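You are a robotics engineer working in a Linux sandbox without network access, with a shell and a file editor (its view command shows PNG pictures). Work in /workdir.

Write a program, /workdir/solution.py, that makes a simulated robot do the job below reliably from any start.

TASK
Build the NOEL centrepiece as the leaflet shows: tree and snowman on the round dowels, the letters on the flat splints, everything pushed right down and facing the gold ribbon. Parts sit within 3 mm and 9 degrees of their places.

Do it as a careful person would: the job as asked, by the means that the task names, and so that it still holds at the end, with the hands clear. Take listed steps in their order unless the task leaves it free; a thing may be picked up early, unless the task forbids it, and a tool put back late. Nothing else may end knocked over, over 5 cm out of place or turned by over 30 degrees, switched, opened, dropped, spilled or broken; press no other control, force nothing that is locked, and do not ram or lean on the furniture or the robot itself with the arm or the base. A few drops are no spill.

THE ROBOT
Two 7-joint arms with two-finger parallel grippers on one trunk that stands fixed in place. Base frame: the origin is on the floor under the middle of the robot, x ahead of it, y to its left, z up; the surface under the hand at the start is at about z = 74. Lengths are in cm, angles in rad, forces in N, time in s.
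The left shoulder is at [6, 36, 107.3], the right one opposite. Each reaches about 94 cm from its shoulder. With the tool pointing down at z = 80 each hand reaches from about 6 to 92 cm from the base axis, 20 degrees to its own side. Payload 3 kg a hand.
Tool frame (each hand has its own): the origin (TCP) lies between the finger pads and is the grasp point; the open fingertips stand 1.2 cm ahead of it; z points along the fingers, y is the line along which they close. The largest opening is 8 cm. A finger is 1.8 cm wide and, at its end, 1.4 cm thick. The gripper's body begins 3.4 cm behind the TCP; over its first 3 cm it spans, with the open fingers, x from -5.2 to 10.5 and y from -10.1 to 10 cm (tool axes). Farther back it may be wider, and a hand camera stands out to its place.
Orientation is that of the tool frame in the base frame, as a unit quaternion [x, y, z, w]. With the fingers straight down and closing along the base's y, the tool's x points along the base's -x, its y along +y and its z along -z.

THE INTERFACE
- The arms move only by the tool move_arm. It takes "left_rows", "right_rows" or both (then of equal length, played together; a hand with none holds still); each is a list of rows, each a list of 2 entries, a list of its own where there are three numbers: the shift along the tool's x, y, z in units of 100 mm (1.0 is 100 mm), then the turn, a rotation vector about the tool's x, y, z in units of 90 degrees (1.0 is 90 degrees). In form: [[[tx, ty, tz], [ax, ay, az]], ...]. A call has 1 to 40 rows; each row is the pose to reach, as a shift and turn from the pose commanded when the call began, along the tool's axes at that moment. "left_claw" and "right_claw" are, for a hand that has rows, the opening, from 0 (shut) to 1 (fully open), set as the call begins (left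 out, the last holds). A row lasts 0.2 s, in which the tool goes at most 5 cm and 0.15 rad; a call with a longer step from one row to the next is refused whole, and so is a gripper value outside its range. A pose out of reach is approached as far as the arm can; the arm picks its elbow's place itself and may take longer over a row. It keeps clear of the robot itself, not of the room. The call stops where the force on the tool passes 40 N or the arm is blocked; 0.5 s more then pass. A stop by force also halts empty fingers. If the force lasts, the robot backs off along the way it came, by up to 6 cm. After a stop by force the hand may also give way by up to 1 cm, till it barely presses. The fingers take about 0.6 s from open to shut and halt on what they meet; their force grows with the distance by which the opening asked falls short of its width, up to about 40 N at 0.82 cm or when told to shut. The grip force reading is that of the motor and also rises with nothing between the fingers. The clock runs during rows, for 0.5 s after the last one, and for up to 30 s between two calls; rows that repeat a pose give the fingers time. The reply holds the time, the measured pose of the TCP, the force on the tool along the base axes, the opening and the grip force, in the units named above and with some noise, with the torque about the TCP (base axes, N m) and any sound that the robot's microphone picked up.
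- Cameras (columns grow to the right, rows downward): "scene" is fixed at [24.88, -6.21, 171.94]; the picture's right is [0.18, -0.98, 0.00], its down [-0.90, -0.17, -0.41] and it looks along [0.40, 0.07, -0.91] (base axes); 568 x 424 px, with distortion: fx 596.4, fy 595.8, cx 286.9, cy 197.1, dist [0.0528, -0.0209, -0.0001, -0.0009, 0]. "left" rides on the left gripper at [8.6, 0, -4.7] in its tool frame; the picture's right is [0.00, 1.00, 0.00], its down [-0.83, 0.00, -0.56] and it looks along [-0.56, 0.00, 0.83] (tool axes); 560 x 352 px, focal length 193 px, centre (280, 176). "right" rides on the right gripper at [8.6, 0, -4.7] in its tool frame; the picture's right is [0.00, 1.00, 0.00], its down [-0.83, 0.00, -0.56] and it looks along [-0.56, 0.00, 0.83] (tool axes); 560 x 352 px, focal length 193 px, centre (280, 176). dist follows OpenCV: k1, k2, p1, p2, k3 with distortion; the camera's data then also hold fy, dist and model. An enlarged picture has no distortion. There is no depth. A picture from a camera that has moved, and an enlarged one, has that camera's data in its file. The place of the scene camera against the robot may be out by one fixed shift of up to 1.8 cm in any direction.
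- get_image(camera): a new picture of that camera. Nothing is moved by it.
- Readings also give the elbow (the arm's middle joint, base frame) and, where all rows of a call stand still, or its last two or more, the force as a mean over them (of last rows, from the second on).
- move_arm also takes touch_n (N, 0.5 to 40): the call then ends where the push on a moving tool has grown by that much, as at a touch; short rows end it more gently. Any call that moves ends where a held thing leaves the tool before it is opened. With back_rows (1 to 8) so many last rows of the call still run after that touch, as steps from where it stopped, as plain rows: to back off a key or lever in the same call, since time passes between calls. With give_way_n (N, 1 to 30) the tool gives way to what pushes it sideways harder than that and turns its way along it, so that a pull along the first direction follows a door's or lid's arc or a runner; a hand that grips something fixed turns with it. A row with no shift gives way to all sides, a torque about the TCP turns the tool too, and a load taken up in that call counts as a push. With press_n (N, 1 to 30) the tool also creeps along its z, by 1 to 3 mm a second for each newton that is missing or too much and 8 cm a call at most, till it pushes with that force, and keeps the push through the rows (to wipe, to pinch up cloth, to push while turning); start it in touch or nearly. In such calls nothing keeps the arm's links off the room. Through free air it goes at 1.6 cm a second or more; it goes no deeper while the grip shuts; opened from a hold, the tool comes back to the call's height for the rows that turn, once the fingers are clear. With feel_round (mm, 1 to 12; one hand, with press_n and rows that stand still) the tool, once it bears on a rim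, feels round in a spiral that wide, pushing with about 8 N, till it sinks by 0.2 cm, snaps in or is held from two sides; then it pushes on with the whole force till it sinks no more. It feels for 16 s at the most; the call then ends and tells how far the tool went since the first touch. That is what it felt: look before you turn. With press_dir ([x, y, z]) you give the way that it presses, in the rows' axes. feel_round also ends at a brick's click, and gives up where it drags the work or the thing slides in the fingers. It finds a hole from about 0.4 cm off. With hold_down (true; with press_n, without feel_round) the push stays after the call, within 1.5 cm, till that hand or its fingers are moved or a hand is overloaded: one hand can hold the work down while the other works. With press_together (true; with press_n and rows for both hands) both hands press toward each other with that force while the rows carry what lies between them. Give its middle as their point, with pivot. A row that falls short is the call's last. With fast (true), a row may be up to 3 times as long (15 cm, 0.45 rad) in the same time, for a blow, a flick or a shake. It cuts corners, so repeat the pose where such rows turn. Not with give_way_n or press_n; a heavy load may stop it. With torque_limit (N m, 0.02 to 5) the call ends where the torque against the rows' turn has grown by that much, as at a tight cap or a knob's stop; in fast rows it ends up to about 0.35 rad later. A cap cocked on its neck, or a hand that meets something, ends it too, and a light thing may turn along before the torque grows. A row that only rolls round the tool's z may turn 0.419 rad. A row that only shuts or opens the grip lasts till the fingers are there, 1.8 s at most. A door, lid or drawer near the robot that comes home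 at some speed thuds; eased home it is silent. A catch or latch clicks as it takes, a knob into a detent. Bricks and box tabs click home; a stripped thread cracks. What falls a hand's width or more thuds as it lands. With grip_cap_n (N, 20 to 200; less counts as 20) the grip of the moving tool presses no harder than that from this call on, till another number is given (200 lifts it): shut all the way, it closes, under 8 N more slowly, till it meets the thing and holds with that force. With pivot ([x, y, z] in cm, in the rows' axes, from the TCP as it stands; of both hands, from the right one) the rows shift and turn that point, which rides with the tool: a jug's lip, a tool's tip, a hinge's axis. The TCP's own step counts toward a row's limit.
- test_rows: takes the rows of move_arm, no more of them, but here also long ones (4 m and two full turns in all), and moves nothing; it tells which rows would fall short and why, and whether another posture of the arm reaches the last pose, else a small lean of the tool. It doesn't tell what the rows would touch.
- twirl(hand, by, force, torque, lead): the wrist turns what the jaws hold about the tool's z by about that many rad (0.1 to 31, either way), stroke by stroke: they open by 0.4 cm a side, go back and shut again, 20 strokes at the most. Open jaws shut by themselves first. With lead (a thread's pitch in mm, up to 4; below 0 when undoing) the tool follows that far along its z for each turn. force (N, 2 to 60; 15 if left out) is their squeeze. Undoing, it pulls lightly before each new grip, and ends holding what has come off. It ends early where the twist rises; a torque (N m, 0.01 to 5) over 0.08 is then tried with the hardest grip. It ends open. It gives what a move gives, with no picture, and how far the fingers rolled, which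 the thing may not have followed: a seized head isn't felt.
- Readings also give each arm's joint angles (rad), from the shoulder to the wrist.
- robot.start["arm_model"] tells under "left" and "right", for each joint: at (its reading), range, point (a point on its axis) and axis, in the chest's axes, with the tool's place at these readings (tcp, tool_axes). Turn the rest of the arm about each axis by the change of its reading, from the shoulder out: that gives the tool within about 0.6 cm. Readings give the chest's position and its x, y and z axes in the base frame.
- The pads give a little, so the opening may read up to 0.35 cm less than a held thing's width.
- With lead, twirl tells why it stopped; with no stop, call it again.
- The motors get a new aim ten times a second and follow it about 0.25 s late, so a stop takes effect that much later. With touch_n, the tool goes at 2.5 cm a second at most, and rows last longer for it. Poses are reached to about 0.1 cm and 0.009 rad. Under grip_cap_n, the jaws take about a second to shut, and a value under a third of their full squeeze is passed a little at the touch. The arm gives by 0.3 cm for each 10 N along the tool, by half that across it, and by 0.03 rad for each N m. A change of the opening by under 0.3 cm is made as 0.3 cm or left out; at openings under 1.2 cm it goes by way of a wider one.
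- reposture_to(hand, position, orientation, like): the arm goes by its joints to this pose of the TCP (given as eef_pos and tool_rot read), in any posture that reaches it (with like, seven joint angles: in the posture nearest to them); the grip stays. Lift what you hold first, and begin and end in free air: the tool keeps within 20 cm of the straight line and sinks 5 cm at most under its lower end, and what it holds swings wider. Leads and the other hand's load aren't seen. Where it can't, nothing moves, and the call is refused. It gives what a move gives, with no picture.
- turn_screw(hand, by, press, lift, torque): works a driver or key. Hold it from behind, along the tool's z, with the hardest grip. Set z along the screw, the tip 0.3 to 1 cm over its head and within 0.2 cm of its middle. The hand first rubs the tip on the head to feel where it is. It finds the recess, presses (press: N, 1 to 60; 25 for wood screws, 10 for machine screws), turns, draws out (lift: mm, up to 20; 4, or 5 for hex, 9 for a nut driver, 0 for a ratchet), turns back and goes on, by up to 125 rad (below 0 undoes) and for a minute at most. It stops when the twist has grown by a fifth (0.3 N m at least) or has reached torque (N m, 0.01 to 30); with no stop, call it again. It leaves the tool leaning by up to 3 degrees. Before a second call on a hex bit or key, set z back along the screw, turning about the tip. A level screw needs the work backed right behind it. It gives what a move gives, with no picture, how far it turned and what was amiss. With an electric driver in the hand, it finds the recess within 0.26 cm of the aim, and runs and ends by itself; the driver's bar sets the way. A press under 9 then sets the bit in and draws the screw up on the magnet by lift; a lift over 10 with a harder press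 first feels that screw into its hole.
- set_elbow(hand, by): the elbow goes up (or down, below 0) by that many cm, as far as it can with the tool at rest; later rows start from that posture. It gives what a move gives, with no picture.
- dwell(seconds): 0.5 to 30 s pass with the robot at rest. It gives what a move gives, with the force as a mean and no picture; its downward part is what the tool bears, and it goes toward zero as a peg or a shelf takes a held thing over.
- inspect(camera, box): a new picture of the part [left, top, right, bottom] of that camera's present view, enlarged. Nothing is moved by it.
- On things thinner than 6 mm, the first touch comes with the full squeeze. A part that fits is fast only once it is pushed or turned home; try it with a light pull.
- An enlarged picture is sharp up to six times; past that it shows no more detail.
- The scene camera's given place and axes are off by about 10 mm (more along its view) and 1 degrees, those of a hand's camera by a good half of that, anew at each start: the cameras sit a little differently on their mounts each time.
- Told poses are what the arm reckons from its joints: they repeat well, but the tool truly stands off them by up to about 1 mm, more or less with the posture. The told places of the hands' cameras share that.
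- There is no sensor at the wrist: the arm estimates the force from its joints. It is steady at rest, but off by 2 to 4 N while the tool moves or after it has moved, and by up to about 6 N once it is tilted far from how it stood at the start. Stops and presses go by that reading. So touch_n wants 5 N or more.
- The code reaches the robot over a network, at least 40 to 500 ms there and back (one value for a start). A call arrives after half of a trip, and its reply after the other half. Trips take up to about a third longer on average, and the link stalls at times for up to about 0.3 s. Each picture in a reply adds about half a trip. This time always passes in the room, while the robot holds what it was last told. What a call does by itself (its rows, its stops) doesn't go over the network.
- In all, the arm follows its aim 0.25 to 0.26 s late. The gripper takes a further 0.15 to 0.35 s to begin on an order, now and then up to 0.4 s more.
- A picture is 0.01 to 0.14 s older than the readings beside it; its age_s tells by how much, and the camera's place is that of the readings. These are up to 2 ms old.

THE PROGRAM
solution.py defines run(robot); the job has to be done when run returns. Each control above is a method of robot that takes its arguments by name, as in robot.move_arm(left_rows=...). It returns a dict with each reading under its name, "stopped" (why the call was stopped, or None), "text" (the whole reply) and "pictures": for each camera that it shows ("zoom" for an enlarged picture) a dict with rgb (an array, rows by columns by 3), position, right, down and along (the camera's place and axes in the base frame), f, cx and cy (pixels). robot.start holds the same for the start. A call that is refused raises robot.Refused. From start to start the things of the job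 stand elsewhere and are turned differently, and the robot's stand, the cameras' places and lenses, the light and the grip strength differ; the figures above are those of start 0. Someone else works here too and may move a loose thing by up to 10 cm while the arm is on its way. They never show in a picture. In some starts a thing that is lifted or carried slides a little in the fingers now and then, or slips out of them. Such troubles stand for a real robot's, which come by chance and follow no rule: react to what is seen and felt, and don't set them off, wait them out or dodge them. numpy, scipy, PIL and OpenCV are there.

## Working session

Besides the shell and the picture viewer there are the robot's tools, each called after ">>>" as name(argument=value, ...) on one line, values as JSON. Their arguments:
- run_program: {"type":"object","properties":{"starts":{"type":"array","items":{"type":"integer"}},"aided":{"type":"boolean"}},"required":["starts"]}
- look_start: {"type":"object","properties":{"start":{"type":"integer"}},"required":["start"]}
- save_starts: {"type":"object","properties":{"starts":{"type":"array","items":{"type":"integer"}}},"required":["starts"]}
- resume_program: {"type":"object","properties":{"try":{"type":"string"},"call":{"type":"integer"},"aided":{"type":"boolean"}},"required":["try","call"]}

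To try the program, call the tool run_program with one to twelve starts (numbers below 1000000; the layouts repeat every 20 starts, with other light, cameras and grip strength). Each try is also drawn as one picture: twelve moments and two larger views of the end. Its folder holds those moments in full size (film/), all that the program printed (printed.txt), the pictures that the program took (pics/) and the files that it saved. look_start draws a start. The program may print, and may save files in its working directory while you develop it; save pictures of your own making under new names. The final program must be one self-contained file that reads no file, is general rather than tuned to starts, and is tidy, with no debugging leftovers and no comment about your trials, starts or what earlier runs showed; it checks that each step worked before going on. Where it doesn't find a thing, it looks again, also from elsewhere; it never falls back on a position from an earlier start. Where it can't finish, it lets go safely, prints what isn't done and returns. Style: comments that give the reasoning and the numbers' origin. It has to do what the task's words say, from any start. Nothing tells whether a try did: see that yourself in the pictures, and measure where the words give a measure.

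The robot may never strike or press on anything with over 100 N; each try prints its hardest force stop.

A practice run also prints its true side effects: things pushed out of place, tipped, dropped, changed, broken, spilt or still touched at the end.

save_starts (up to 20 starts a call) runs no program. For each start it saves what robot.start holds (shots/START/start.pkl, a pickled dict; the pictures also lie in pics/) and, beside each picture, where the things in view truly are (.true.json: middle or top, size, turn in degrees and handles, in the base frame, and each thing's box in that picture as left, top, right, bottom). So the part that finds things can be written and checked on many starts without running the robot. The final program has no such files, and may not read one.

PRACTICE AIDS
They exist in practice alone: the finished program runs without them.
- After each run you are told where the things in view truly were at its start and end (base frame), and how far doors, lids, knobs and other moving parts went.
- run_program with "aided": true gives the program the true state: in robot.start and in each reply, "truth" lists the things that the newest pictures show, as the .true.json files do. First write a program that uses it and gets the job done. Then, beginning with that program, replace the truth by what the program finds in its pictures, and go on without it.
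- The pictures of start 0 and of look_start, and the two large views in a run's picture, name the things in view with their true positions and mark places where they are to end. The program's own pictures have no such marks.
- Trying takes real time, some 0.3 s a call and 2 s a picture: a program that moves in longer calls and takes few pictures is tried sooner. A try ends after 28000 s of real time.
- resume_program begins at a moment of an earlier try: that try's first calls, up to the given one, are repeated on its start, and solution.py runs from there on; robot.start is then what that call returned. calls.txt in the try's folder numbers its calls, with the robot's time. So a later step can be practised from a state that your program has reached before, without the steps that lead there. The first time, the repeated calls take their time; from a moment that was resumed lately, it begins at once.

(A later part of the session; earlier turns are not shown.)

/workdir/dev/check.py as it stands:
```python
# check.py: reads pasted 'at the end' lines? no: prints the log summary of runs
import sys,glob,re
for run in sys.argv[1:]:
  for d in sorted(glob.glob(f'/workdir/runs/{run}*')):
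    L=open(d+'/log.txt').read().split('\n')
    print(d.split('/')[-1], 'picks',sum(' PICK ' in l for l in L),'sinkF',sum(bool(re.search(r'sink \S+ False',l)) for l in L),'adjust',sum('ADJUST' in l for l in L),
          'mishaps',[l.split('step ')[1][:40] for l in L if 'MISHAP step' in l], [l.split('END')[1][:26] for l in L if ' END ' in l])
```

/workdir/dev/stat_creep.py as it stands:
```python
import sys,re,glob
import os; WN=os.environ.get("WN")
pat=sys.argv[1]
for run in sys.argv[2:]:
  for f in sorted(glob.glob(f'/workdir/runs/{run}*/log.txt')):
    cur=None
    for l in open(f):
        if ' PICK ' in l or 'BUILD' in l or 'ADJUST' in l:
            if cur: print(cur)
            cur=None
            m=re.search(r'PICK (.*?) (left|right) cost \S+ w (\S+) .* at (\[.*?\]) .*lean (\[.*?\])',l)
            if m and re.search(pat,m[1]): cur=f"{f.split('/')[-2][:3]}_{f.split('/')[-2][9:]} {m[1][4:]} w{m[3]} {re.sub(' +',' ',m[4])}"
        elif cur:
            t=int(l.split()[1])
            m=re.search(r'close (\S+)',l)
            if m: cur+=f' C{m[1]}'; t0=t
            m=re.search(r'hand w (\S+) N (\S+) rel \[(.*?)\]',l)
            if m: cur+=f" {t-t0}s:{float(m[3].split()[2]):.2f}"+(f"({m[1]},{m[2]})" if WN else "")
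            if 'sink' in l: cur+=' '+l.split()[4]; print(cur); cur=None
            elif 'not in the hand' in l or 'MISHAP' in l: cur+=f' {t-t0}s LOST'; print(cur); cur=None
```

```bash
cd /workdir/dev; python3 check.py 048; python3 stat_creep.py 'the [NOEL]$' 048 | cut -c5-150
```

```text
048_start49 picks 21 sinkF 1 adjust 0 mishaps ['stopped in row 6 (left hand): the held t', 'it has slid too far in the fingers'] [' cpu 170 real 1496 MB 299 ']
048_start50 picks 20 sinkF 0 adjust 2 mishaps ['stopped in row 7 (right hand): the held '] [' cpu 126 real 1228 MB 375 ']
048_start51 picks 13 sinkF 0 adjust 0 mishaps ['there is no room for a grip', 'there is no room for a grip', 'there is no room for a grip', 'there is no room for a grip', 'there is no room for a grip', 'there is no room for a grip', 'there is no room for a grip', 'there is no room for a grip', 'there is no room for a grip', 'there is no room for a grip', 'there is no room for a grip', 'there is no room for a grip', 'there is no room for a grip'] [" cpu 96 real 937 MB 303 {'"]
048_start52 picks 22 sinkF 0 adjust 0 mishaps ['it has moved', 'it is not in the hand', 'stopped in row 3 (right hand): the held '] [' cpu 146 real 1252 MB 303 ']
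048_start53 picks 20 sinkF 0 adjust 2 mishaps [] [' cpu 125 real 1351 MB 301 ']
048_start54 picks 21 sinkF 0 adjust 0 mishaps ['it has moved', 'it has slid too far in the fingers'] [' cpu 130 real 1408 MB 302 ']
048_start55 picks 20 sinkF 1 adjust 0 mishaps [] [' cpu 127 real 1271 MB 302 ']
048_start56 picks 20 sinkF 7 adjust 1 mishaps ['it is not on its seat', 'it is not where it seemed to be', 'there is no room for a grip', 'there is no room for a grip', 'there is no room for a grip', 'there is no room for a grip', 'there is no room for a grip', 'there is no room for a grip', 'there is no room for a grip', 'there is no room for a grip', 'there is no room for a grip', 'there is no room for a grip', 'there is no room for a grip', 'there is no room for a grip'] [' cpu 383 real 2185 MB 303 ']
49 N w2.0 [0. 0. 5.6] C1.85 0s:0.02 5s:0.12 18s:0.31 24s:0.33 29s:0.33 True
49 L w2.0 [0. 1.4 5.6] C1.85 0s:0.00 4s:0.07 9s:0.18
49 L w1.6 [0. 1.4 5.6] C1.45 0s:0.04 4s:0.07 15s:0.22 18s:0.30 25s:0.29 True
49 O w2.0 [ 0. -0.8 5.6] C1.85 0s:-0.05 4s:0.02 15s:0.02 21s:0.04 26s:0.02 False
49 E w2.0 [0. 1.4 5.6] C1.85 0s:-0.09 4s:-0.07 15s:0.03 19s:0.02 25s:0.02 True
50 N w2.0 [0. 0. 5.6] C1.85 0s:0.04 3s:0.10 16s:0.13 21s:0.13 26s:0.13 True
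50 L w2.0 [0. 1.4 5.6] C1.85 0s:0.07 3s:0.09 7s:0.23
50 L w1.6 [0. 1.4 5.6] C1.45 0s:0.00 3s:0.25 13s:0.23 15s:0.24 20s:0.26 True
50 O w2.0 [ 0. -0.8 5.6] C1.85 0s:-0.03 3s:-0.07 11s:-0.05 16s:-0.04 20s:-0.26 True
50 E w2.0 [0. 0. 5.6] C1.85 0s:0.06 3s:0.14 13s:0.47 18s:0.48 23s:0.48 True
52 N w2.0 [0. 0. 5.6] C1.85 0s:0.08 3s:0.08 8s:0.09
52 N w2.0 [0. 0. 5.6] C1.85 0s:0.01 7s LOST
52 N w2.0 [0. 0. 5.6] C1.85 0s:-0.03 4s:0.06 14s:0.15 16s:0.15 21s:0.15 True
52 L w1.6 [0. 1.4 5.6] C1.45 0s:0.07 4s:0.12 12s:0.27 14s:0.30 19s:0.30 True
52 O w2.0 [0. 0.8 5.6] C1.85 0s:0.04 3s:0.05 14s:0.06 19s:0.06 23s:0.04 True
52 E w2.0 [0. 0. 5.6] C1.85 0s:-0.04 4s:-0.03 9s LOST
52 E w2.0 [0. 0. 5.6] C1.85 0s:0.11 3s:0.11 13s:0.43 18s:0.50 22s:0.48 True
53 N w2.0 [ 0. -3.6 5.6] C1.85 0s:-0.00 4s:0.06 7s:0.08
53 N w2.0 [0. 0. 5.6] C1.85 0s:-0.04 4s:0.04 15s:0.16 21s:0.16 27s:0.16 True
53 L w1.6 [0. 1.4 5.6] C1.45 0s:0.07 4s:0.07 18s:0.15 21s:0.17 26s:0.05 True
53 O w2.0 [0. 0. 5.6] C1.85 0s:0.04 4s:0.04 15s:0.04 21s:0.04 27s:0.07 True
53 E w2.0 [0. 0. 5.6] C1.85 0s:0.03 4s:0.08 11s:0.30
53 E w2.0 [0. 0. 5.6] C1.85 0s:0.03 4s:0.07 14s:0.14 20s:0.14 25s:0.13 True
54 N w2.0 [0. 0. 5.6] C1.85 0s:0.03 4s:0.07 19s:0.27 25s:0.27 31s:0.27 True
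54 L w1.6 [0. 1.4 5.6] C1.45 0s:0.05 4s:0.11 16s:0.18 18s:0.21 24s:0.28 True
54 O w2.0 [0. 0. 5.6] C1.85 0s:-0.06 4s:-0.04 18s:-0.01 24s:-0.01 30s:-0.10 True
54 E w2.0 [0. 0. 5.6] C1.85 0s:0.07 4s:0.08 12s:0.19
54 E w2.0 [0. 0. 5.6] C1.85 0s:0.01 5s:0.05 16s:0.17 21s:0.27 27s:0.34 True
55 N w2.0 [0. 0. 5.6] C1.85 0s:0.05 3s:0.10 14s:0.14 20s:0.14 25s:0.14 True
55 L w2.0 [0. 1.4 5.6] C1.85 0s:0.05 4s:0.14 9s:0.29
55 L w1.6 [0. 1.4 5.6] C1.45 0s:0.03 4s:0.03 14s:0.69 16s:0.75 21s:0.67 True
55 O w2.0 [ 0. -0.8 5.6] C1.85 0s:-0.01 4s:-0.00 13s:0.01 19s:0.32 24s:0.04 True
55 E w2.0 [0. 1.4 5.6] C1.85 0s:0.09 4s:0.17 16s:0.44 21s:0.58 26s:0.76 True
56 N w2.0 [0. 0. 5.6] C1.85 0s:0.01 4s:0.11 20s:0.20 26s:0.20 31s:0.20 True
56 L w2.0 [0. 1.4 5.6] C1.85 0s:0.03 4s:0.16 8s:0.25
56 L w1.6 [0. 1.4 5.6] C1.45 0s:0.08 4s:0.08 15s:0.57 17s:0.61 22s:0.59 True
56 O w2.0 [0. 0.8 5.6] C1.85 0s:0.02 4s:0.03 14s:0.05 19s:-0.03 24s:0.03 True
56 E w2.0 [ 0. -1.4 5.9] C1.85 0s:-0.00 3s:0.03 16s:0.41 21s:0.41 26s:0.43 True
```

```bash
cd /workdir/dev; ls; wc -l src/*.py; cat src/g_job.py
```

```text
base0.py
base1.py
build.sh
cal0.py
check.py
drop.txt
e.py
evaldrag.py
evalfind.py
evalfit.py
evalfix.py
evalmem.py
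evalplan.py
evalrefit.py
evalrelay.py
evalsearch.py
evalsq.py
evalstep.py
exp1.py
exp2.py
exp3.py
exp4.py
exp5.py
exp_base.py
hook_ball.py
hook_drop.py
hook_exp.py
hook_exp2.py
hook_foam.py
hook_let.py
hook_log.py
hook_meet.py
hook_survey.py
hook_t.py
hook_tip.py
lg.sh
lib.py
mont.py
resume.txt
shapefit.py
src
src_ctx10a
src_ctx4
src_ctx5
src_ctx6
src_ctx7a
src_ctx8a
src_ctx9a
stat_creep.py
stat_grip.py
stat_ins.py
sub.py
t.py
    86 src/a_head.py
   146 src/b_shape.py
    70 src/b_yparts.py
   192 src/c_view.py
   118 src/c_wsearch.py
   123 src/c_xplinth.py
   214 src/d_arm.py
    64 src/d_hand.py
   356 src/e_bench.py
   183 src/f_plan.py
   636 src/g_job.py
  2188 total
# ---------------------------------------------------------------- the job

BERTH = 1.5  # what the hand and its load keep from all things on their way
HOVER = 6.0  # from here the camera shows a part with its neighbours
TOUCH_FORCE = 8.0  # twice the error of the force reading
# Hand poses for calibration, over the plinth: x, y to the arm's side, z, yaw to that side, pitch.
# Turns about all axes tell the camera's place on the hand from the plinth's place.
CALIBRATION = ((-8, 9, 17, 0, 0), (0, 5, 17, 1.2, 0), (3, 0, 16, 0, 0.3), (-1, -9, 16, -0.2, 0),
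               (-7, 0, 16, 0, -0.35), (0, -5, 17, -1.3, 0), (2, 0, 17, -2.9, 0))
# Where to aim again after a miss, along and across the pads. Along them the camera has to judge
# distance, and errs twice as much. A slot takes its splint from 0.9 mm off, or 2 mm lengthwise.
NUDGES = ((0, 0), (0.1, 0.06), (-0.1, -0.06), (0.1, -0.06), (-0.1, 0.06), (0, 0), (0.2, 0), (-0.2, 0))
MOST_STEPS = 14  # for one part


def viewpoint(target, yaw, back, height, lean=(0, 0, 0)):
    """The tool pose that has the camera so far back from and over a target."""
    tool = tool_pose((0, 0, 0), yaw, lean)
    return shifted(tool, target + turn(EZ * yaw) @ (-back, 0, height) - apply(tool, MOUNT[:3, 3]))


def around(points, margin):
    """The points, each moved out by a margin along every axis."""
    return (np.reshape(points, (-1, 1, 3)) + margin * np.vstack([np.eye(3), -np.eye(3)])).reshape(-1, 3)


class Job:
    def __init__(self, robot):
        self.arms = []
        self.arms += [Arm(robot, name, self.arms) for name in ("left", "right")]
        self.bench, self.active = None, self.arms[0]

    # ------------------------------------------------------------ getting about

    def route(self, arm, start, goal, load, relief):
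        """Up, across as low as is clear, and down."""
        points = hand_points(arm.width, load.grip.width if load else FULL_OPENING)
        if load:
            points = np.vstack([points, apply(load.pose, load.part.shape.skin)])
        path = [start, *arm.between(start, [goal], 1.0, 0.08)]
        height = BERTH + max(p[2, 3] + relief.rise(apply(p, points), BERTH) for p in path)
        return [at_height(p, max(p[2, 3], height)) for p in (start, goal)]

    def over(self, arm, goal):
        """The way from here to a goal, or to as near over it as is clear."""
        return self.route(arm, arm.aim, goal, arm.load, self.bench.relief())

    def park(self, arm):
        """Puts a hand high and out to its side, where the other arm never needs the room. A load stays over the board."""
        home = tool_pose((54, 26 * arm.side, 106) if arm.load else (38, 54 * arm.side, 122))
        if gap(arm.aim, home)[0] > 2:
            way = self.over(arm, home) if self.bench else (at_height(arm.aim, 108), home)
            arm.attempt(*way if arm.reaches(*way) else [at_height(arm.aim, 112)])
        if arm.twist() > 0.45 or gap(arm.aim, home)[0] > 2:
            arm.untwist(home)
        if gap(arm.aim, home)[0] > 2:
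            raise Mishap(f"the {arm.name} arm can't get out of the way")

    def travel(self, arm, goal, **options):
        """Goes the way over to a goal, from a fresh posture if the present one would meet a joint's stop."""
        if not arm.reaches(*self.over(arm, goal)):
            self.park(arm)
            if not arm.reaches(*self.over(arm, goal)):
                raise Mishap("it is out of reach")
        arm.move(*self.over(arm, goal), **options)

    def call(self, arm):
        """Makes room for an arm."""
        self.active = arm
        for other in self.arms:
            if other is not arm or arm.twist() > 0.75 and not arm.load:
                self.park(other)

    # ------------------------------------------------------------ looking

    def find_plinth(self):
        for x, y in ((36, 24), (46, 20), (30, 30)):
            for arm in self.arms:
                arm.move(at_height(arm.aim, 112), tool_pose((x, y * arm.side, 112)))
            plinth = guess_plinth([arm.picture() for arm in self.arms])
            if plinth is not None:
                yield plinth

    def calibrate(self, arm, plinth):
        """Finds the camera's mount and white from the plinth's holes. Returns the plinth's pose, or None."""
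        self.call(arm)
        views, pixels = [], []
        for x, y, z, yaw, pitch in CALIBRATION:
            goal = tool_pose(plinth[:3, 3] + (x, y * arm.side, z), yaw * arm.side, EY * pitch)
            if arm.reaches(goal):
                arm.move(goal)
                views.append(arm.picture(around(apply(plinth, PLINTH.corners * (1, 1, 0)), 0.5)))
        # The plinth's outline looks the same from both ends; its holes don't.
        flips = [(p, [match_holes(view, p) for view in views]) for p in (plinth, plinth @ pose(axes=turn(EZ * np.pi)))]
        plinth, matches = max(flips, key=lambda flip: sum(score for _, score in flip[1]))
        pixels = [holes for holes, _ in matches]
        if np.isfinite(pixels).sum() < 2 * 20:
            return None
        mount, plinth, miss = calibrate(views, pixels, plinth)
        if miss > 0.08:
            return None
        arm.mount, arm.gains = mount, white_gains(views, plinth)
        return plinth

    def nearest_arm(self, point):
        return min(self.arms, key=lambda arm: np.linalg.norm(arm.shoulder - point))

    def look_round(self, arm, target, back=14, height=30, turned=0.0, points=None):
        """Views of a place from four sides: wide ones, or enlarged to some points."""
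        self.call(arm)
        views, outward = [], unit(np.cross(EZ, target - arm.shoulder))
        for yaw in (-3.0, -1.55, 0, 1.4):
            # A lean moves the wrist 7 cm from or to the shoulder, and the lens is wide enough for it.
            for lean in (0, 0.35, -0.35):
                goal = viewpoint(target, (yaw + turned) * arm.side, back, height, outward * lean)
                way = self.over(arm, goal) if self.bench else [at_height(arm.aim, goal[2, 3]), goal]
                if arm.reaches(*way):
                    arm.move(*way)
                    views.append(arm.panorama() if points is None else arm.picture(points))
                    break
        return views

    def prepare(self):
        """Calibrates both cameras on the plinth, and finds everything else with them."""
        for guess in self.find_plinth():
            views, plinths = [], []
            for arm in self.arms:
                plinths.append(self.calibrate(arm, guess))
                if plinths[-1] is None:
                    break
                views += self.look_round(arm, apply(plinths[-1], (4, 0, BOARD_TOP)) + EY * 23 * arm.side)
            else:
                self.bench = Bench(pose(np.mean(plinths, 0)[:3, 3], plinths[0][:3, :3]))
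                self.bench.find(views)
                return
        raise Mishap("the plinth was not found")

    def find_missing(self):
        """Looks for what is missing: where it was last, then all over, from new sides each time.
        Returns whether all is found."""
        bench = self.bench
        sides = [apply(bench.frame, (4, y, BOARD_TOP)) for y in (23, -23, 0)]
        for (turned, back, height), side in itertools.product(((0, 14, 28), (0.5, 10, 22), (-0.5, 16, 34)), (None, *sides)):
            missing = [thing for thing in bench.things if thing.pose is None]
            last = [np.r_[thing.last_place[:2], sides[0][2]] for thing in missing if thing.last_place is not None]
            for target in last[:1] if side is None else [side] * bool(missing):
                bench.find(self.look_round(self.nearest_arm(target), target, back, height, turned))
        return all(thing.pose is not None for thing in bench.things)

    def circle(self, arm, part):
        """Close views of a part from four sides, low enough to show a ball's beads."""
        return self.look_round(arm, part.place(), 11, 13, points=around(apply(part.pose, part.shape.corners), 1.0))

    def study(self, part):
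        """Looks at a loose part closely, and searches anew if it isn't as it seemed from afar."""
        bench, place = self.bench, part.place()
        arm = self.nearest_arm(place)
        views = self.circle(arm, part)
        if len(views) < 2:
            return
        placed, score = bench.refined(part, part.pose, views)
        if score > 1.4 * bench.SURE:
            part.pose = bench.settled(part, placed)
            return
        views = self.look_round(arm, place, 9, 18)
        part.lose()
        bench.find(views)
        if part.pose is None:
            part.mirages.append(place)
            raise Mishap("it is not where it seemed to be")

    def views_of(self, arm, points, tool):
        """Close views of points from both sides of a tool pose, and from more nearly above. The arm
        keeps its posture, so its small errors are the same in these views as in the work that follows."""
        views = []
        for x, y in ((0, 4), (-6, 0), (0, -4)):
            way = self.over(arm, shifted(tool, (tool[:3, :2] @ (x, y)) * (1, 1, 0)))
            if arm.reaches(*way):
                arm.move(*way)
                views.append(arm.picture(points))
        return views

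    def in_hand(self, arm, rises=(0,)):
        """The pose of the held part in the tool frame. It may have ridden up by one of the rises,
        or else have slid or turned between the pads."""
        part, grip, last = arm.load
        if not arm.holds():
            raise Mishap("it is not in the hand")
        view = arm.picture(around(apply(arm.measured @ last, part.shape.corners), 1.0))
        # The pads give by 1 mm for each 10 N. A rigid part gets the same leeway in its width as
        # foam does, or the blur of its edges would pass for a change of distance.
        squash = min((arm.width + 0.01 * arm.squeeze) / grip.width, 1) if part.foam else 1
        pads = pose(EZ * PAD_MIDDLE)
        turns = [EY * 0, EY * 0.2, EY * -0.2] + [EZ * 0.25, EZ * -0.25] * (part.shape.paint == "white")
        guesses = [shifted(view.tool @ last, EZ * rise) for rise in rises]
        for turned, x, z in itertools.product(turns, (0, 0.6, -0.6), (0, 0.6, -0.6, 1.2, -1.2)):
            guesses.append(view.tool @ pads @ pose((x, 0, z), turn(turned)) @ inverse(pads) @ last)
        held, best, full = last, 0, None
        for count, guess in enumerate(guesses, 1):
            placed, score, seen = self.bench.fit(
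                part, guess, [view], spread=(0.15, 0.08, 0.12, 0.02, 0.06, 0.05), axes=view.tool[:3, :3],
                pivot=apply(inverse(last), EZ * PAD_MIDDLE), squash=(squash, 0.04), slack=1e-3)
            full = full or seen
            if full < 2.5 * part.shape.radius:  # its neighbours hide it
                break
            # A pose that hides the part behind the fingers has few edges to get wrong.
            merit = score * min(1.2 * seen / full, 1) - 0.06 * (count > len(rises))
            if merit > best + 0.01:
                held, best = inverse(view.tool) @ placed, merit
            if count >= len(rises) and best > (0.88 if part.shape.paint in ("red", "wood") else 0.72):
                break
        else:
            if best < 0.3:
                raise Mishap("it can't be made out in the hand")
        distance, angle = gap(held, last)
        if distance > 0.3 or angle > 0.1:
            arm.load = Load(part, grip, held)
        # The squash draws a slot that is off the middle of the grip towards it.
        return pose(held[:3, 3] * (1, squash, 1), held[:3, :3])

    def sight(self, arm, part, hover):
        """Where a part's hole opens, or its peg ends, as this hand sees it."""
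        bench, peg = self.bench, part.peg
        mouth = apply(bench.frame, part.seat + EZ * part.depth)
        views = self.views_of(arm, around(mouth, 2.5 if peg else 1.5), hover)
        if peg:
            placed, score, seen = bench.fit(peg, peg.pose, views, spread=(0.3, 0.3, 0.1, 0.03, 0.03, 0.05),
                                            pivot=EZ * peg.height, slack=0.02)
            if seen > 1 and score < 0.3:
                peg.lose()
                peg.done = False
                raise Mishap(f"{peg.name} is not in its place")
            peg.pose = placed
            return apply(placed, EZ * peg.height)
        seen = [hole_near(view, mouth) for view in views]
        return np.mean([point for point in seen if point is not None] or [mouth], 0)

    def examine(self, part):
        """Looks at a part on its seat from the front. It is done if it sits as it should."""
        bench, guess = self.bench, part.pose
        for arm, yaw in itertools.product(sorted(self.arms, key=lambda arm: arm is not self.active), (0, 0.6, -0.6)):
            self.call(arm)
            views = self.views_of(arm, around(apply(guess, part.shape.corners), 1.0), viewpoint(part.place(), yaw, 11, 13))
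            if len(views) > 1:
                break
        fits = [bench.fit(part, shifted(guess, EZ * z), views, spread=(0.25, 0.25, 0.3, 0.05, 0.05, 0.15), slack=0.02)
                for z in np.arange(0, part.slide + 1.1, 0.5)]
        placed, score, _ = max(fits, key=lambda entry: entry[1])
        part.done = False
        if score < 0.35:
            part.lose()
            raise Mishap("it is not on its seat")
        part.pose = placed
        part.pose = bench.refined(part, placed, views + (self.circle(arm, part) if part.ball else []))[0]
        faults = bench.faults(part)
        part.done = not faults
        if faults:
            print(f"{part.name}: it is " + " and ".join(faults))

    # ------------------------------------------------------------ handling

    def feasible(self, plans, limit=np.inf):
        """The best of the plans that its arm can follow all the way."""
        tried = []
        for plan in plans:
            arm, part = plan.arm, plan.part
            grasp, release = plan.start @ plan.grip.tool, shifted(plan.goal @ plan.grip.tool, EZ * plan.rise)
            if plan.cost > limit or len(tried) == 15:
                break
            if any(other is arm and gap(grasp, a)[1] + gap(release, b)[1] < 0.2 for other, a, b in tried):
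                continue
< truncated lines 338-416 >
...rt, anew until the grip is steady and central: a ball may dodge the pads."""
        arm, part, grip = plan.arm, plan.part, plan.grip
        shut = grip.shut
        for tries_left in reversed(range(5 if shut else 1)):
            if not self.bench.refit(part, [arm.picture(around(apply(part.pose, part.shape.corners), 0.8))]):
                raise Mishap("it has moved")
            shift = (part.pose @ grip.tool - arm.measured)[:3, 3] * (1, 1, 0)
            if np.linalg.norm(shift) > 0.08:
                arm.move(shifted(arm.aim, shift), step=0.3)
            if part.fallen() and not part.stances:  # a lying stick is lower than a picture is exact
                arm.attempt(arm.aim @ pose(EZ * 0.8), step=0.04, touch_n=TOUCH_FORCE)
            stood, steady = part.pose, arm.close(shut, grip.width)
            # The jaws centre the part and square it to the pads.
            slid = (inverse(arm.measured) @ stood @ grip.tool)[:3, 3] * (1, 0, 1)
            arm.load = Load(part, grip, pose(slid) @ inverse(grip.tool))
            part.lose()
            held = self.in_hand(arm) if arm.holds() or not tries_left else arm.load.pose
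            # Foam yields at 2 to 3 N. Where it holds the fingers off their aim with more, they hunt later on: ask for less.
            held_off = arm.width > shut + 0.05 and arm.squeeze > 3.4 and grip.width - shut > 0.4
            if not tries_left or steady and not held_off and arm.holds() and abs((held @ grip.tool)[0, 3]) < 0.5:
                return
            if held_off:
                shut = min(shut + 0.15 * (grip.width - grip.shut), grip.width - 0.22)
            arm.claw(plan.opening)
            part.pose, arm.load = shifted(stood, (arm.measured @ held - stood)[:3, 3] * (1, 1, 0)), None

    def pick(self, plan):
        arm = plan.arm
        self.approach(plan)
        if not plan.part.fallen() and plan.part.pose[2, 3] < self.bench.frame[2, 3] - 1:
            plan.part.origin = plan.part.pose
        self.take(plan)
        arm.move(shifted(arm.aim, EZ * 3), step=0.5, touch_n=2 * TOUCH_FORCE)
        arm.move(*self.over(arm, arm.aim))
        self.in_hand(arm)

    def present(self, giver):
        """Holds a part out for the other hand. Returns that hand's plan and where it has to grasp."""
        part, grip, _ = giver.load
        planner, back, refused = Planner(self.bench, self.arms, part), pose(EZ * -STAND_OFF), set()
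        for _ in range(5):  # it may slide on the way, and the robot has its own idea of how near its hands may come
            self.park(giver)
            held = self.in_hand(giver)
            meetings = [(tool, plan) for _, tool, plan in planner.meetings(giver, grip, held) if id(plan.grip) not in refused]
            for tool, plan in meetings[:90:3]:
                grasp = tool @ held @ plan.grip.tool
                if plan.arm.reaches(grasp @ back, grasp) and giver.reaches(*self.over(giver, tool), tool @ back):
                    break
            else:
                break
            giver.move(*self.over(giver, tool))
            seen = self.in_hand(giver)
            if not plan.arm.reaches(grasp @ back, grasp):
                refused.add(id(plan.grip))
            elif gap(seen, held)[0] < 0.25:
                return plan, giver.measured @ seen @ plan.grip.tool
        raise Mishap("the hands can't meet")

    def hand_over(self, giver):
        """Passes the held part to the other hand, in a grip that has it upright. Returns that hand's plan."""
        plan, grasp = self.present(giver)
        taker, part = plan.arm, plan.part
        # The full squeeze would pull foam out of the other hand. As far as both close the same way,
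        # the foam is narrow from the giver's squash, and springs back more slowly than it falls.
        shut = plan.grip.shut or (plan.grip.width - 0.5 if part.foam else 0)
        squash = 1 - (giver.width - 0.1) / giver.load.grip.width
        try:
            taker.move(grasp @ pose(EZ * -STAND_OFF), grasp @ pose(EZ * -4), opening=plan.opening)
            taker.move(grasp, step=0.5, touch_n=TOUCH_FORCE)
            taker.close(shut * (1 - squash * (giver.measured[:3, 1] @ grasp[:3, 1]) ** 2), plan.grip.width)
            if not taker.holds():
                raise Mishap("the other hand missed it")
        except Mishap:
            taker.claw(plan.opening)
            self.withdraw(taker)
            raise
        giver.claw(giver.load.grip.width + 2 * LET_GO)
        giver.load, taker.load = None, Load(part, plan.grip, inverse(plan.grip.tool))
        self.withdraw(giver)
        if part.foam and not plan.grip.shut:
            taker.close(0, plan.grip.width)
        self.call(taker)
        self.park(taker)
        self.in_hand(taker)
        return plan

    def withdraw(self, arm):
        """Takes an empty hand back along its fingers, and out of the way."""
        arm.attempt(arm.aim @ pose(EZ * -3), step=0.8)
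        arm.attempt(arm.aim @ pose(EZ * (3 - STAND_OFF)))
        self.park(arm)

    def let_go(self, arm, placed):
        part, grip, _ = arm.load
        arm.claw(grip.width + 2 * LET_GO)
        part.pose, arm.load = placed, None
        arm.move(shifted(arm.aim, EZ * 3), step=0.8)

    def line_up(self, arm, entry):
        """Brings the held part just over an entry. Returns the aim for the tool, in the part's frame.
        The arm stops up to 1 mm off its aim, but by much the same all the way down: that is allowed for."""
        allowance = np.zeros(3)
        for height in (1.2, 0.65, 0.3):
            held = self.in_hand(arm) if height > 0.5 else held
            target = shifted(entry, EZ * height)
            arm.move(shifted(target, allowance) @ inverse(held), step=1.5, touch_n=TOUCH_FORCE)
            allowance += (target - arm.measured @ held)[:3, 3] * (1, 1, 0)
        return inverse(entry) @ shifted(entry, allowance) @ inverse(held)

    def sink(self, arm, goal, tool, way):
        """Pushes the held part down its last way to a pose. Returns whether it went on rather than
        stood on a rim: then it rides up in the fingers before the arm feels it, so the picture decides."""
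        arm.attempt(at_height(goal @ tool, arm.aim[2, 3]), goal @ tool, step=0.12, touch_n=1.25 * TOUCH_FORCE)
        x, y, z = (arm.measured @ self.in_hand(arm, (0, way / 2, way)) - goal)[:3, 3]
        return z < way - 0.17 and (np.hypot(x, y) < 0.3 or not arm.load.part.peg)

    def insert(self, plan):
        arm, part, grip, seat = plan.arm, plan.part, plan.grip, plan.goal
        planner = Planner(self.bench, [arm], part)
        for _ in NUDGES:
            hover = shifted(seat @ inverse(arm.load.pose), EZ * (part.depth + 4))
            along, across = NUDGES[part.aims % len(NUDGES)]
            nudge = along * np.cross(EZ, hover[:3, 1]) + across * hover[:3, 1]
            entry = pose(self.sight(arm, part, hover) + nudge * (1, 1, 0), seat[:3, :3])
            self.travel(arm, hover)
            tool = self.line_up(arm, entry)
            # A loose dowel is drawn upright by what goes onto it; a splint stays as it was seen.
            end = seat if part.peg and part.peg.shape is DOWEL else at_height(entry, seat[2, 3])
            rise = planner.release(arm, end @ tool, grip, part.slide)[1]
            if rise > part.slide + 0.3:
                raise Mishap("it has slid too far in the fingers")
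            part.aims += 1
            if self.sink(arm, shifted(entry, -EZ * 0.55), tool, 0.55):
                # Squashed foam has a narrow hole, and would jam on the peg and ride up in a light grip.
                if grip.shut and arm.width < grip.width - 0.45:
                    arm.claw(grip.width - 0.3)
                # Where the hand has room, go 1 mm past the seat: the arm's give makes that 3 N.
                last = shifted(end, EZ * (min(rise, part.slide) or -0.1))
                arm.attempt(last @ tool, step=0.25, touch_n=1.5 * TOUCH_FORCE)
                # What is not well in its hole would topple. What pinches its peg drops on as it springs back.
                if part.depth > HOLE_DEPTH or self.sink(arm, last, tool, part.depth if part.peg else 0.8):
                    return self.let_go(arm, end)
            arm.move(at_height(arm.aim, hover[2, 3]), step=1.0)
            self.in_hand(arm)
        raise Mishap("it won't go on")

    def adjust(self, plan):
        """Turns a part that is on its peg and pushes it down, in a grip too loose to narrow its hole."""
        arm, part, grip = plan.arm, plan.part, plan.grip
        self.approach(plan)
        arm.close(grip.width - 0.35 if part.foam else 0, grip.width)
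        arm.load = Load(part, grip, inverse(arm.measured) @ part.pose)
        goal = shifted(plan.goal, EZ * (plan.rise or -0.1) + (part.pose - plan.goal)[:3, 3] * (1, 1, 0)) @ inverse(arm.load.pose)
        # Turned on what lies under it, it would take that along.
        lifted = shifted(arm.aim, EZ * 0.15)
        arm.attempt(lifted, at_height(goal, lifted[2, 3]), goal, step=0.25, touch_n=1.5 * TOUCH_FORCE)
        self.let_go(arm, plan.goal)

    def set_down(self, plan):
        arm, goal = plan.arm, shifted(plan.goal, EZ * plan.rise)
        for _ in ("across", "down"):
            self.travel(arm, goal @ inverse(arm.load.pose))
        tool = goal @ inverse(self.in_hand(arm))
        arm.move(at_height(tool, arm.aim[2, 3]), shifted(tool, EZ * 0.8), step=1.5, touch_n=TOUCH_FORCE)
        arm.attempt(tool, step=0.15, touch_n=TOUCH_FORCE)
        self.let_go(arm, plan.goal)
        plan.part.moved = True

    def drag(self, part):
        """Slides or rolls a part into the open under the fingertips. Returns whether there was a way."""
        for arm, tool, shift in itertools.islice(Planner(self.bench, self.arms, part).drags(), 0, 100, 5):
            self.call(arm)
            way = self.over(arm, shifted(tool, EZ * HOVER))
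            if arm.reaches(*way, tool, shifted(tool, shift)):
                arm.move(*way, opening=0)
                views = [arm.picture(around(apply(part.pose, part.shape.corners), 1.5))]
                seen = inverse(part.pose) @ tool
                if not self.bench.refit(part, views):
                    raise Mishap("it has moved")
                tool = pose((part.pose @ seen)[:3, 3], tool[:3, :3])
                arm.move(at_height(tool, arm.aim[2, 3]), shifted(tool, EZ * 0.6), step=1.0, touch_n=TOUCH_FORCE)
                arm.attempt(shifted(tool, EZ * -0.3), step=0.06, touch_n=TOUCH_FORCE)
                arm.attempt(arm.aim, arm.aim, shifted(arm.aim, shift), step=0.2, press_n=TOUCH_FORCE)
                part.lose()
                part.moved = False
                arm.move(shifted(arm.aim, EZ * 3), step=0.5)
                return True
        return False

    def put_away(self, arm):
        """Puts the held part back where it stood, or stands it on a free spot, or else lays it there."""
        part, grip, held = arm.load
        planner = Planner(self.bench, [arm], part)
        spots = planner.free_spots()
        goals = [(0, part.origin, 0)] if part.origin is not None else []
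        goals += [(0.5, goal, 0) for spot in spots for goal in planner.stood_on(spot) if part.stances]
        goals += [(9, part.shape.set_on(spot, axes), 1.5) for spot in spots for axes in turns_about_z(DOWN @ held[:3, :3], 8)]
        releases = [(cost, goal, *planner.release(arm, goal @ inverse(held), grip, fall)) for cost, goal, fall in goals]
        self.call(arm)
        for plan in by_cost(Plan(cost + more, arm, part, grip, 0, None, goal, rise) for cost, goal, more, rise in releases):
            tool = shifted(plan.goal, EZ * plan.rise) @ inverse(held)
            if arm.reaches(*self.over(arm, tool), tool):
                return self.set_down(plan)
        raise Mishap("there is no place to put it")

    @staticmethod
    def give_up_load(arm):
        arm.load.part.last_place = arm.measured[:3, 3]
        arm.claw(arm.load.grip.width + 2 * LET_GO)
        arm.load = None

    def recover(self):
        """After a mishap: lifts the hands clear and frees them."""
        for arm in self.arms:
            for again in (False, True):
                if arm.load and not arm.holds():
                    self.give_up_load(arm)
                with contextlib.suppress(Mishap):
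                    arm.attempt(*self.over(arm, arm.aim))
                    if again and (arm.load or arm.twist() > 0.45):
                        self.park(arm)
                    if arm.load:
                        self.put_away(arm)
            if arm.load:
                self.give_up_load(arm)

    # ------------------------------------------------------------ the whole

    def step(self, part):
        """Does the next thing for a part, as it stands now. The next step checks that."""
        bench = self.bench
        if not bench.threaded(part) and (part.ball or part.steps > 1):
            self.study(part)
        if bench.threaded(part):
            self.examine(part)
        if part.done:
            return
        plan = self.next_step(part)
        if not plan and not bench.threaded(part):
            if part.fallen() and self.drag(part):
                return
            plan = self.clearing(part, np.inf)  # more than one neighbour may have to go
        if not plan:
            raise Mishap("there is no room for a grip")
        if bench.threaded(part):
            return self.adjust(plan)
        self.pick(plan)
        if plan.goal is plan.start:
            plan = self.hand_over(plan.arm)
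            if part.foam:  # a squash that suits a hand-over is too deep for its hole
                return self.put_away(plan.arm)
        if gap(plan.goal, bench.seat(plan.part))[0] < 0.01:
            self.insert(plan)
        else:
            self.set_down(plan)

    def build(self):
        """Works on the first part that isn't done, until all are. Returns whether they are."""
        while part := next((part for part in self.bench.parts if not part.done), None):
            part.steps += 1
            try:
                if part.steps > MOST_STEPS or not self.find_missing():
                    return False
                self.step(part)
            except Mishap as mishap:
                print(f"{part.name}: {mishap}")
                self.recover()
        return True

    def work(self):
        try:
            self.prepare()
            if self.build():
                # Later work may have disturbed what was done before: go over all that shows once more.
                for part in self.bench.parts:
                    part.done = not part.peg
                self.build()
            for arm in self.arms:
                self.park(arm)
        except Mishap as mishap:
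            print(f"Stopped: {mishap}")
        undone = [part.name for part in self.bench.parts if not part.done] if self.bench else ["all"]
        print("Not done: " + ", ".join(undone) if undone else "The centrepiece is built.")


def run(robot):
    Job(robot).work()
```

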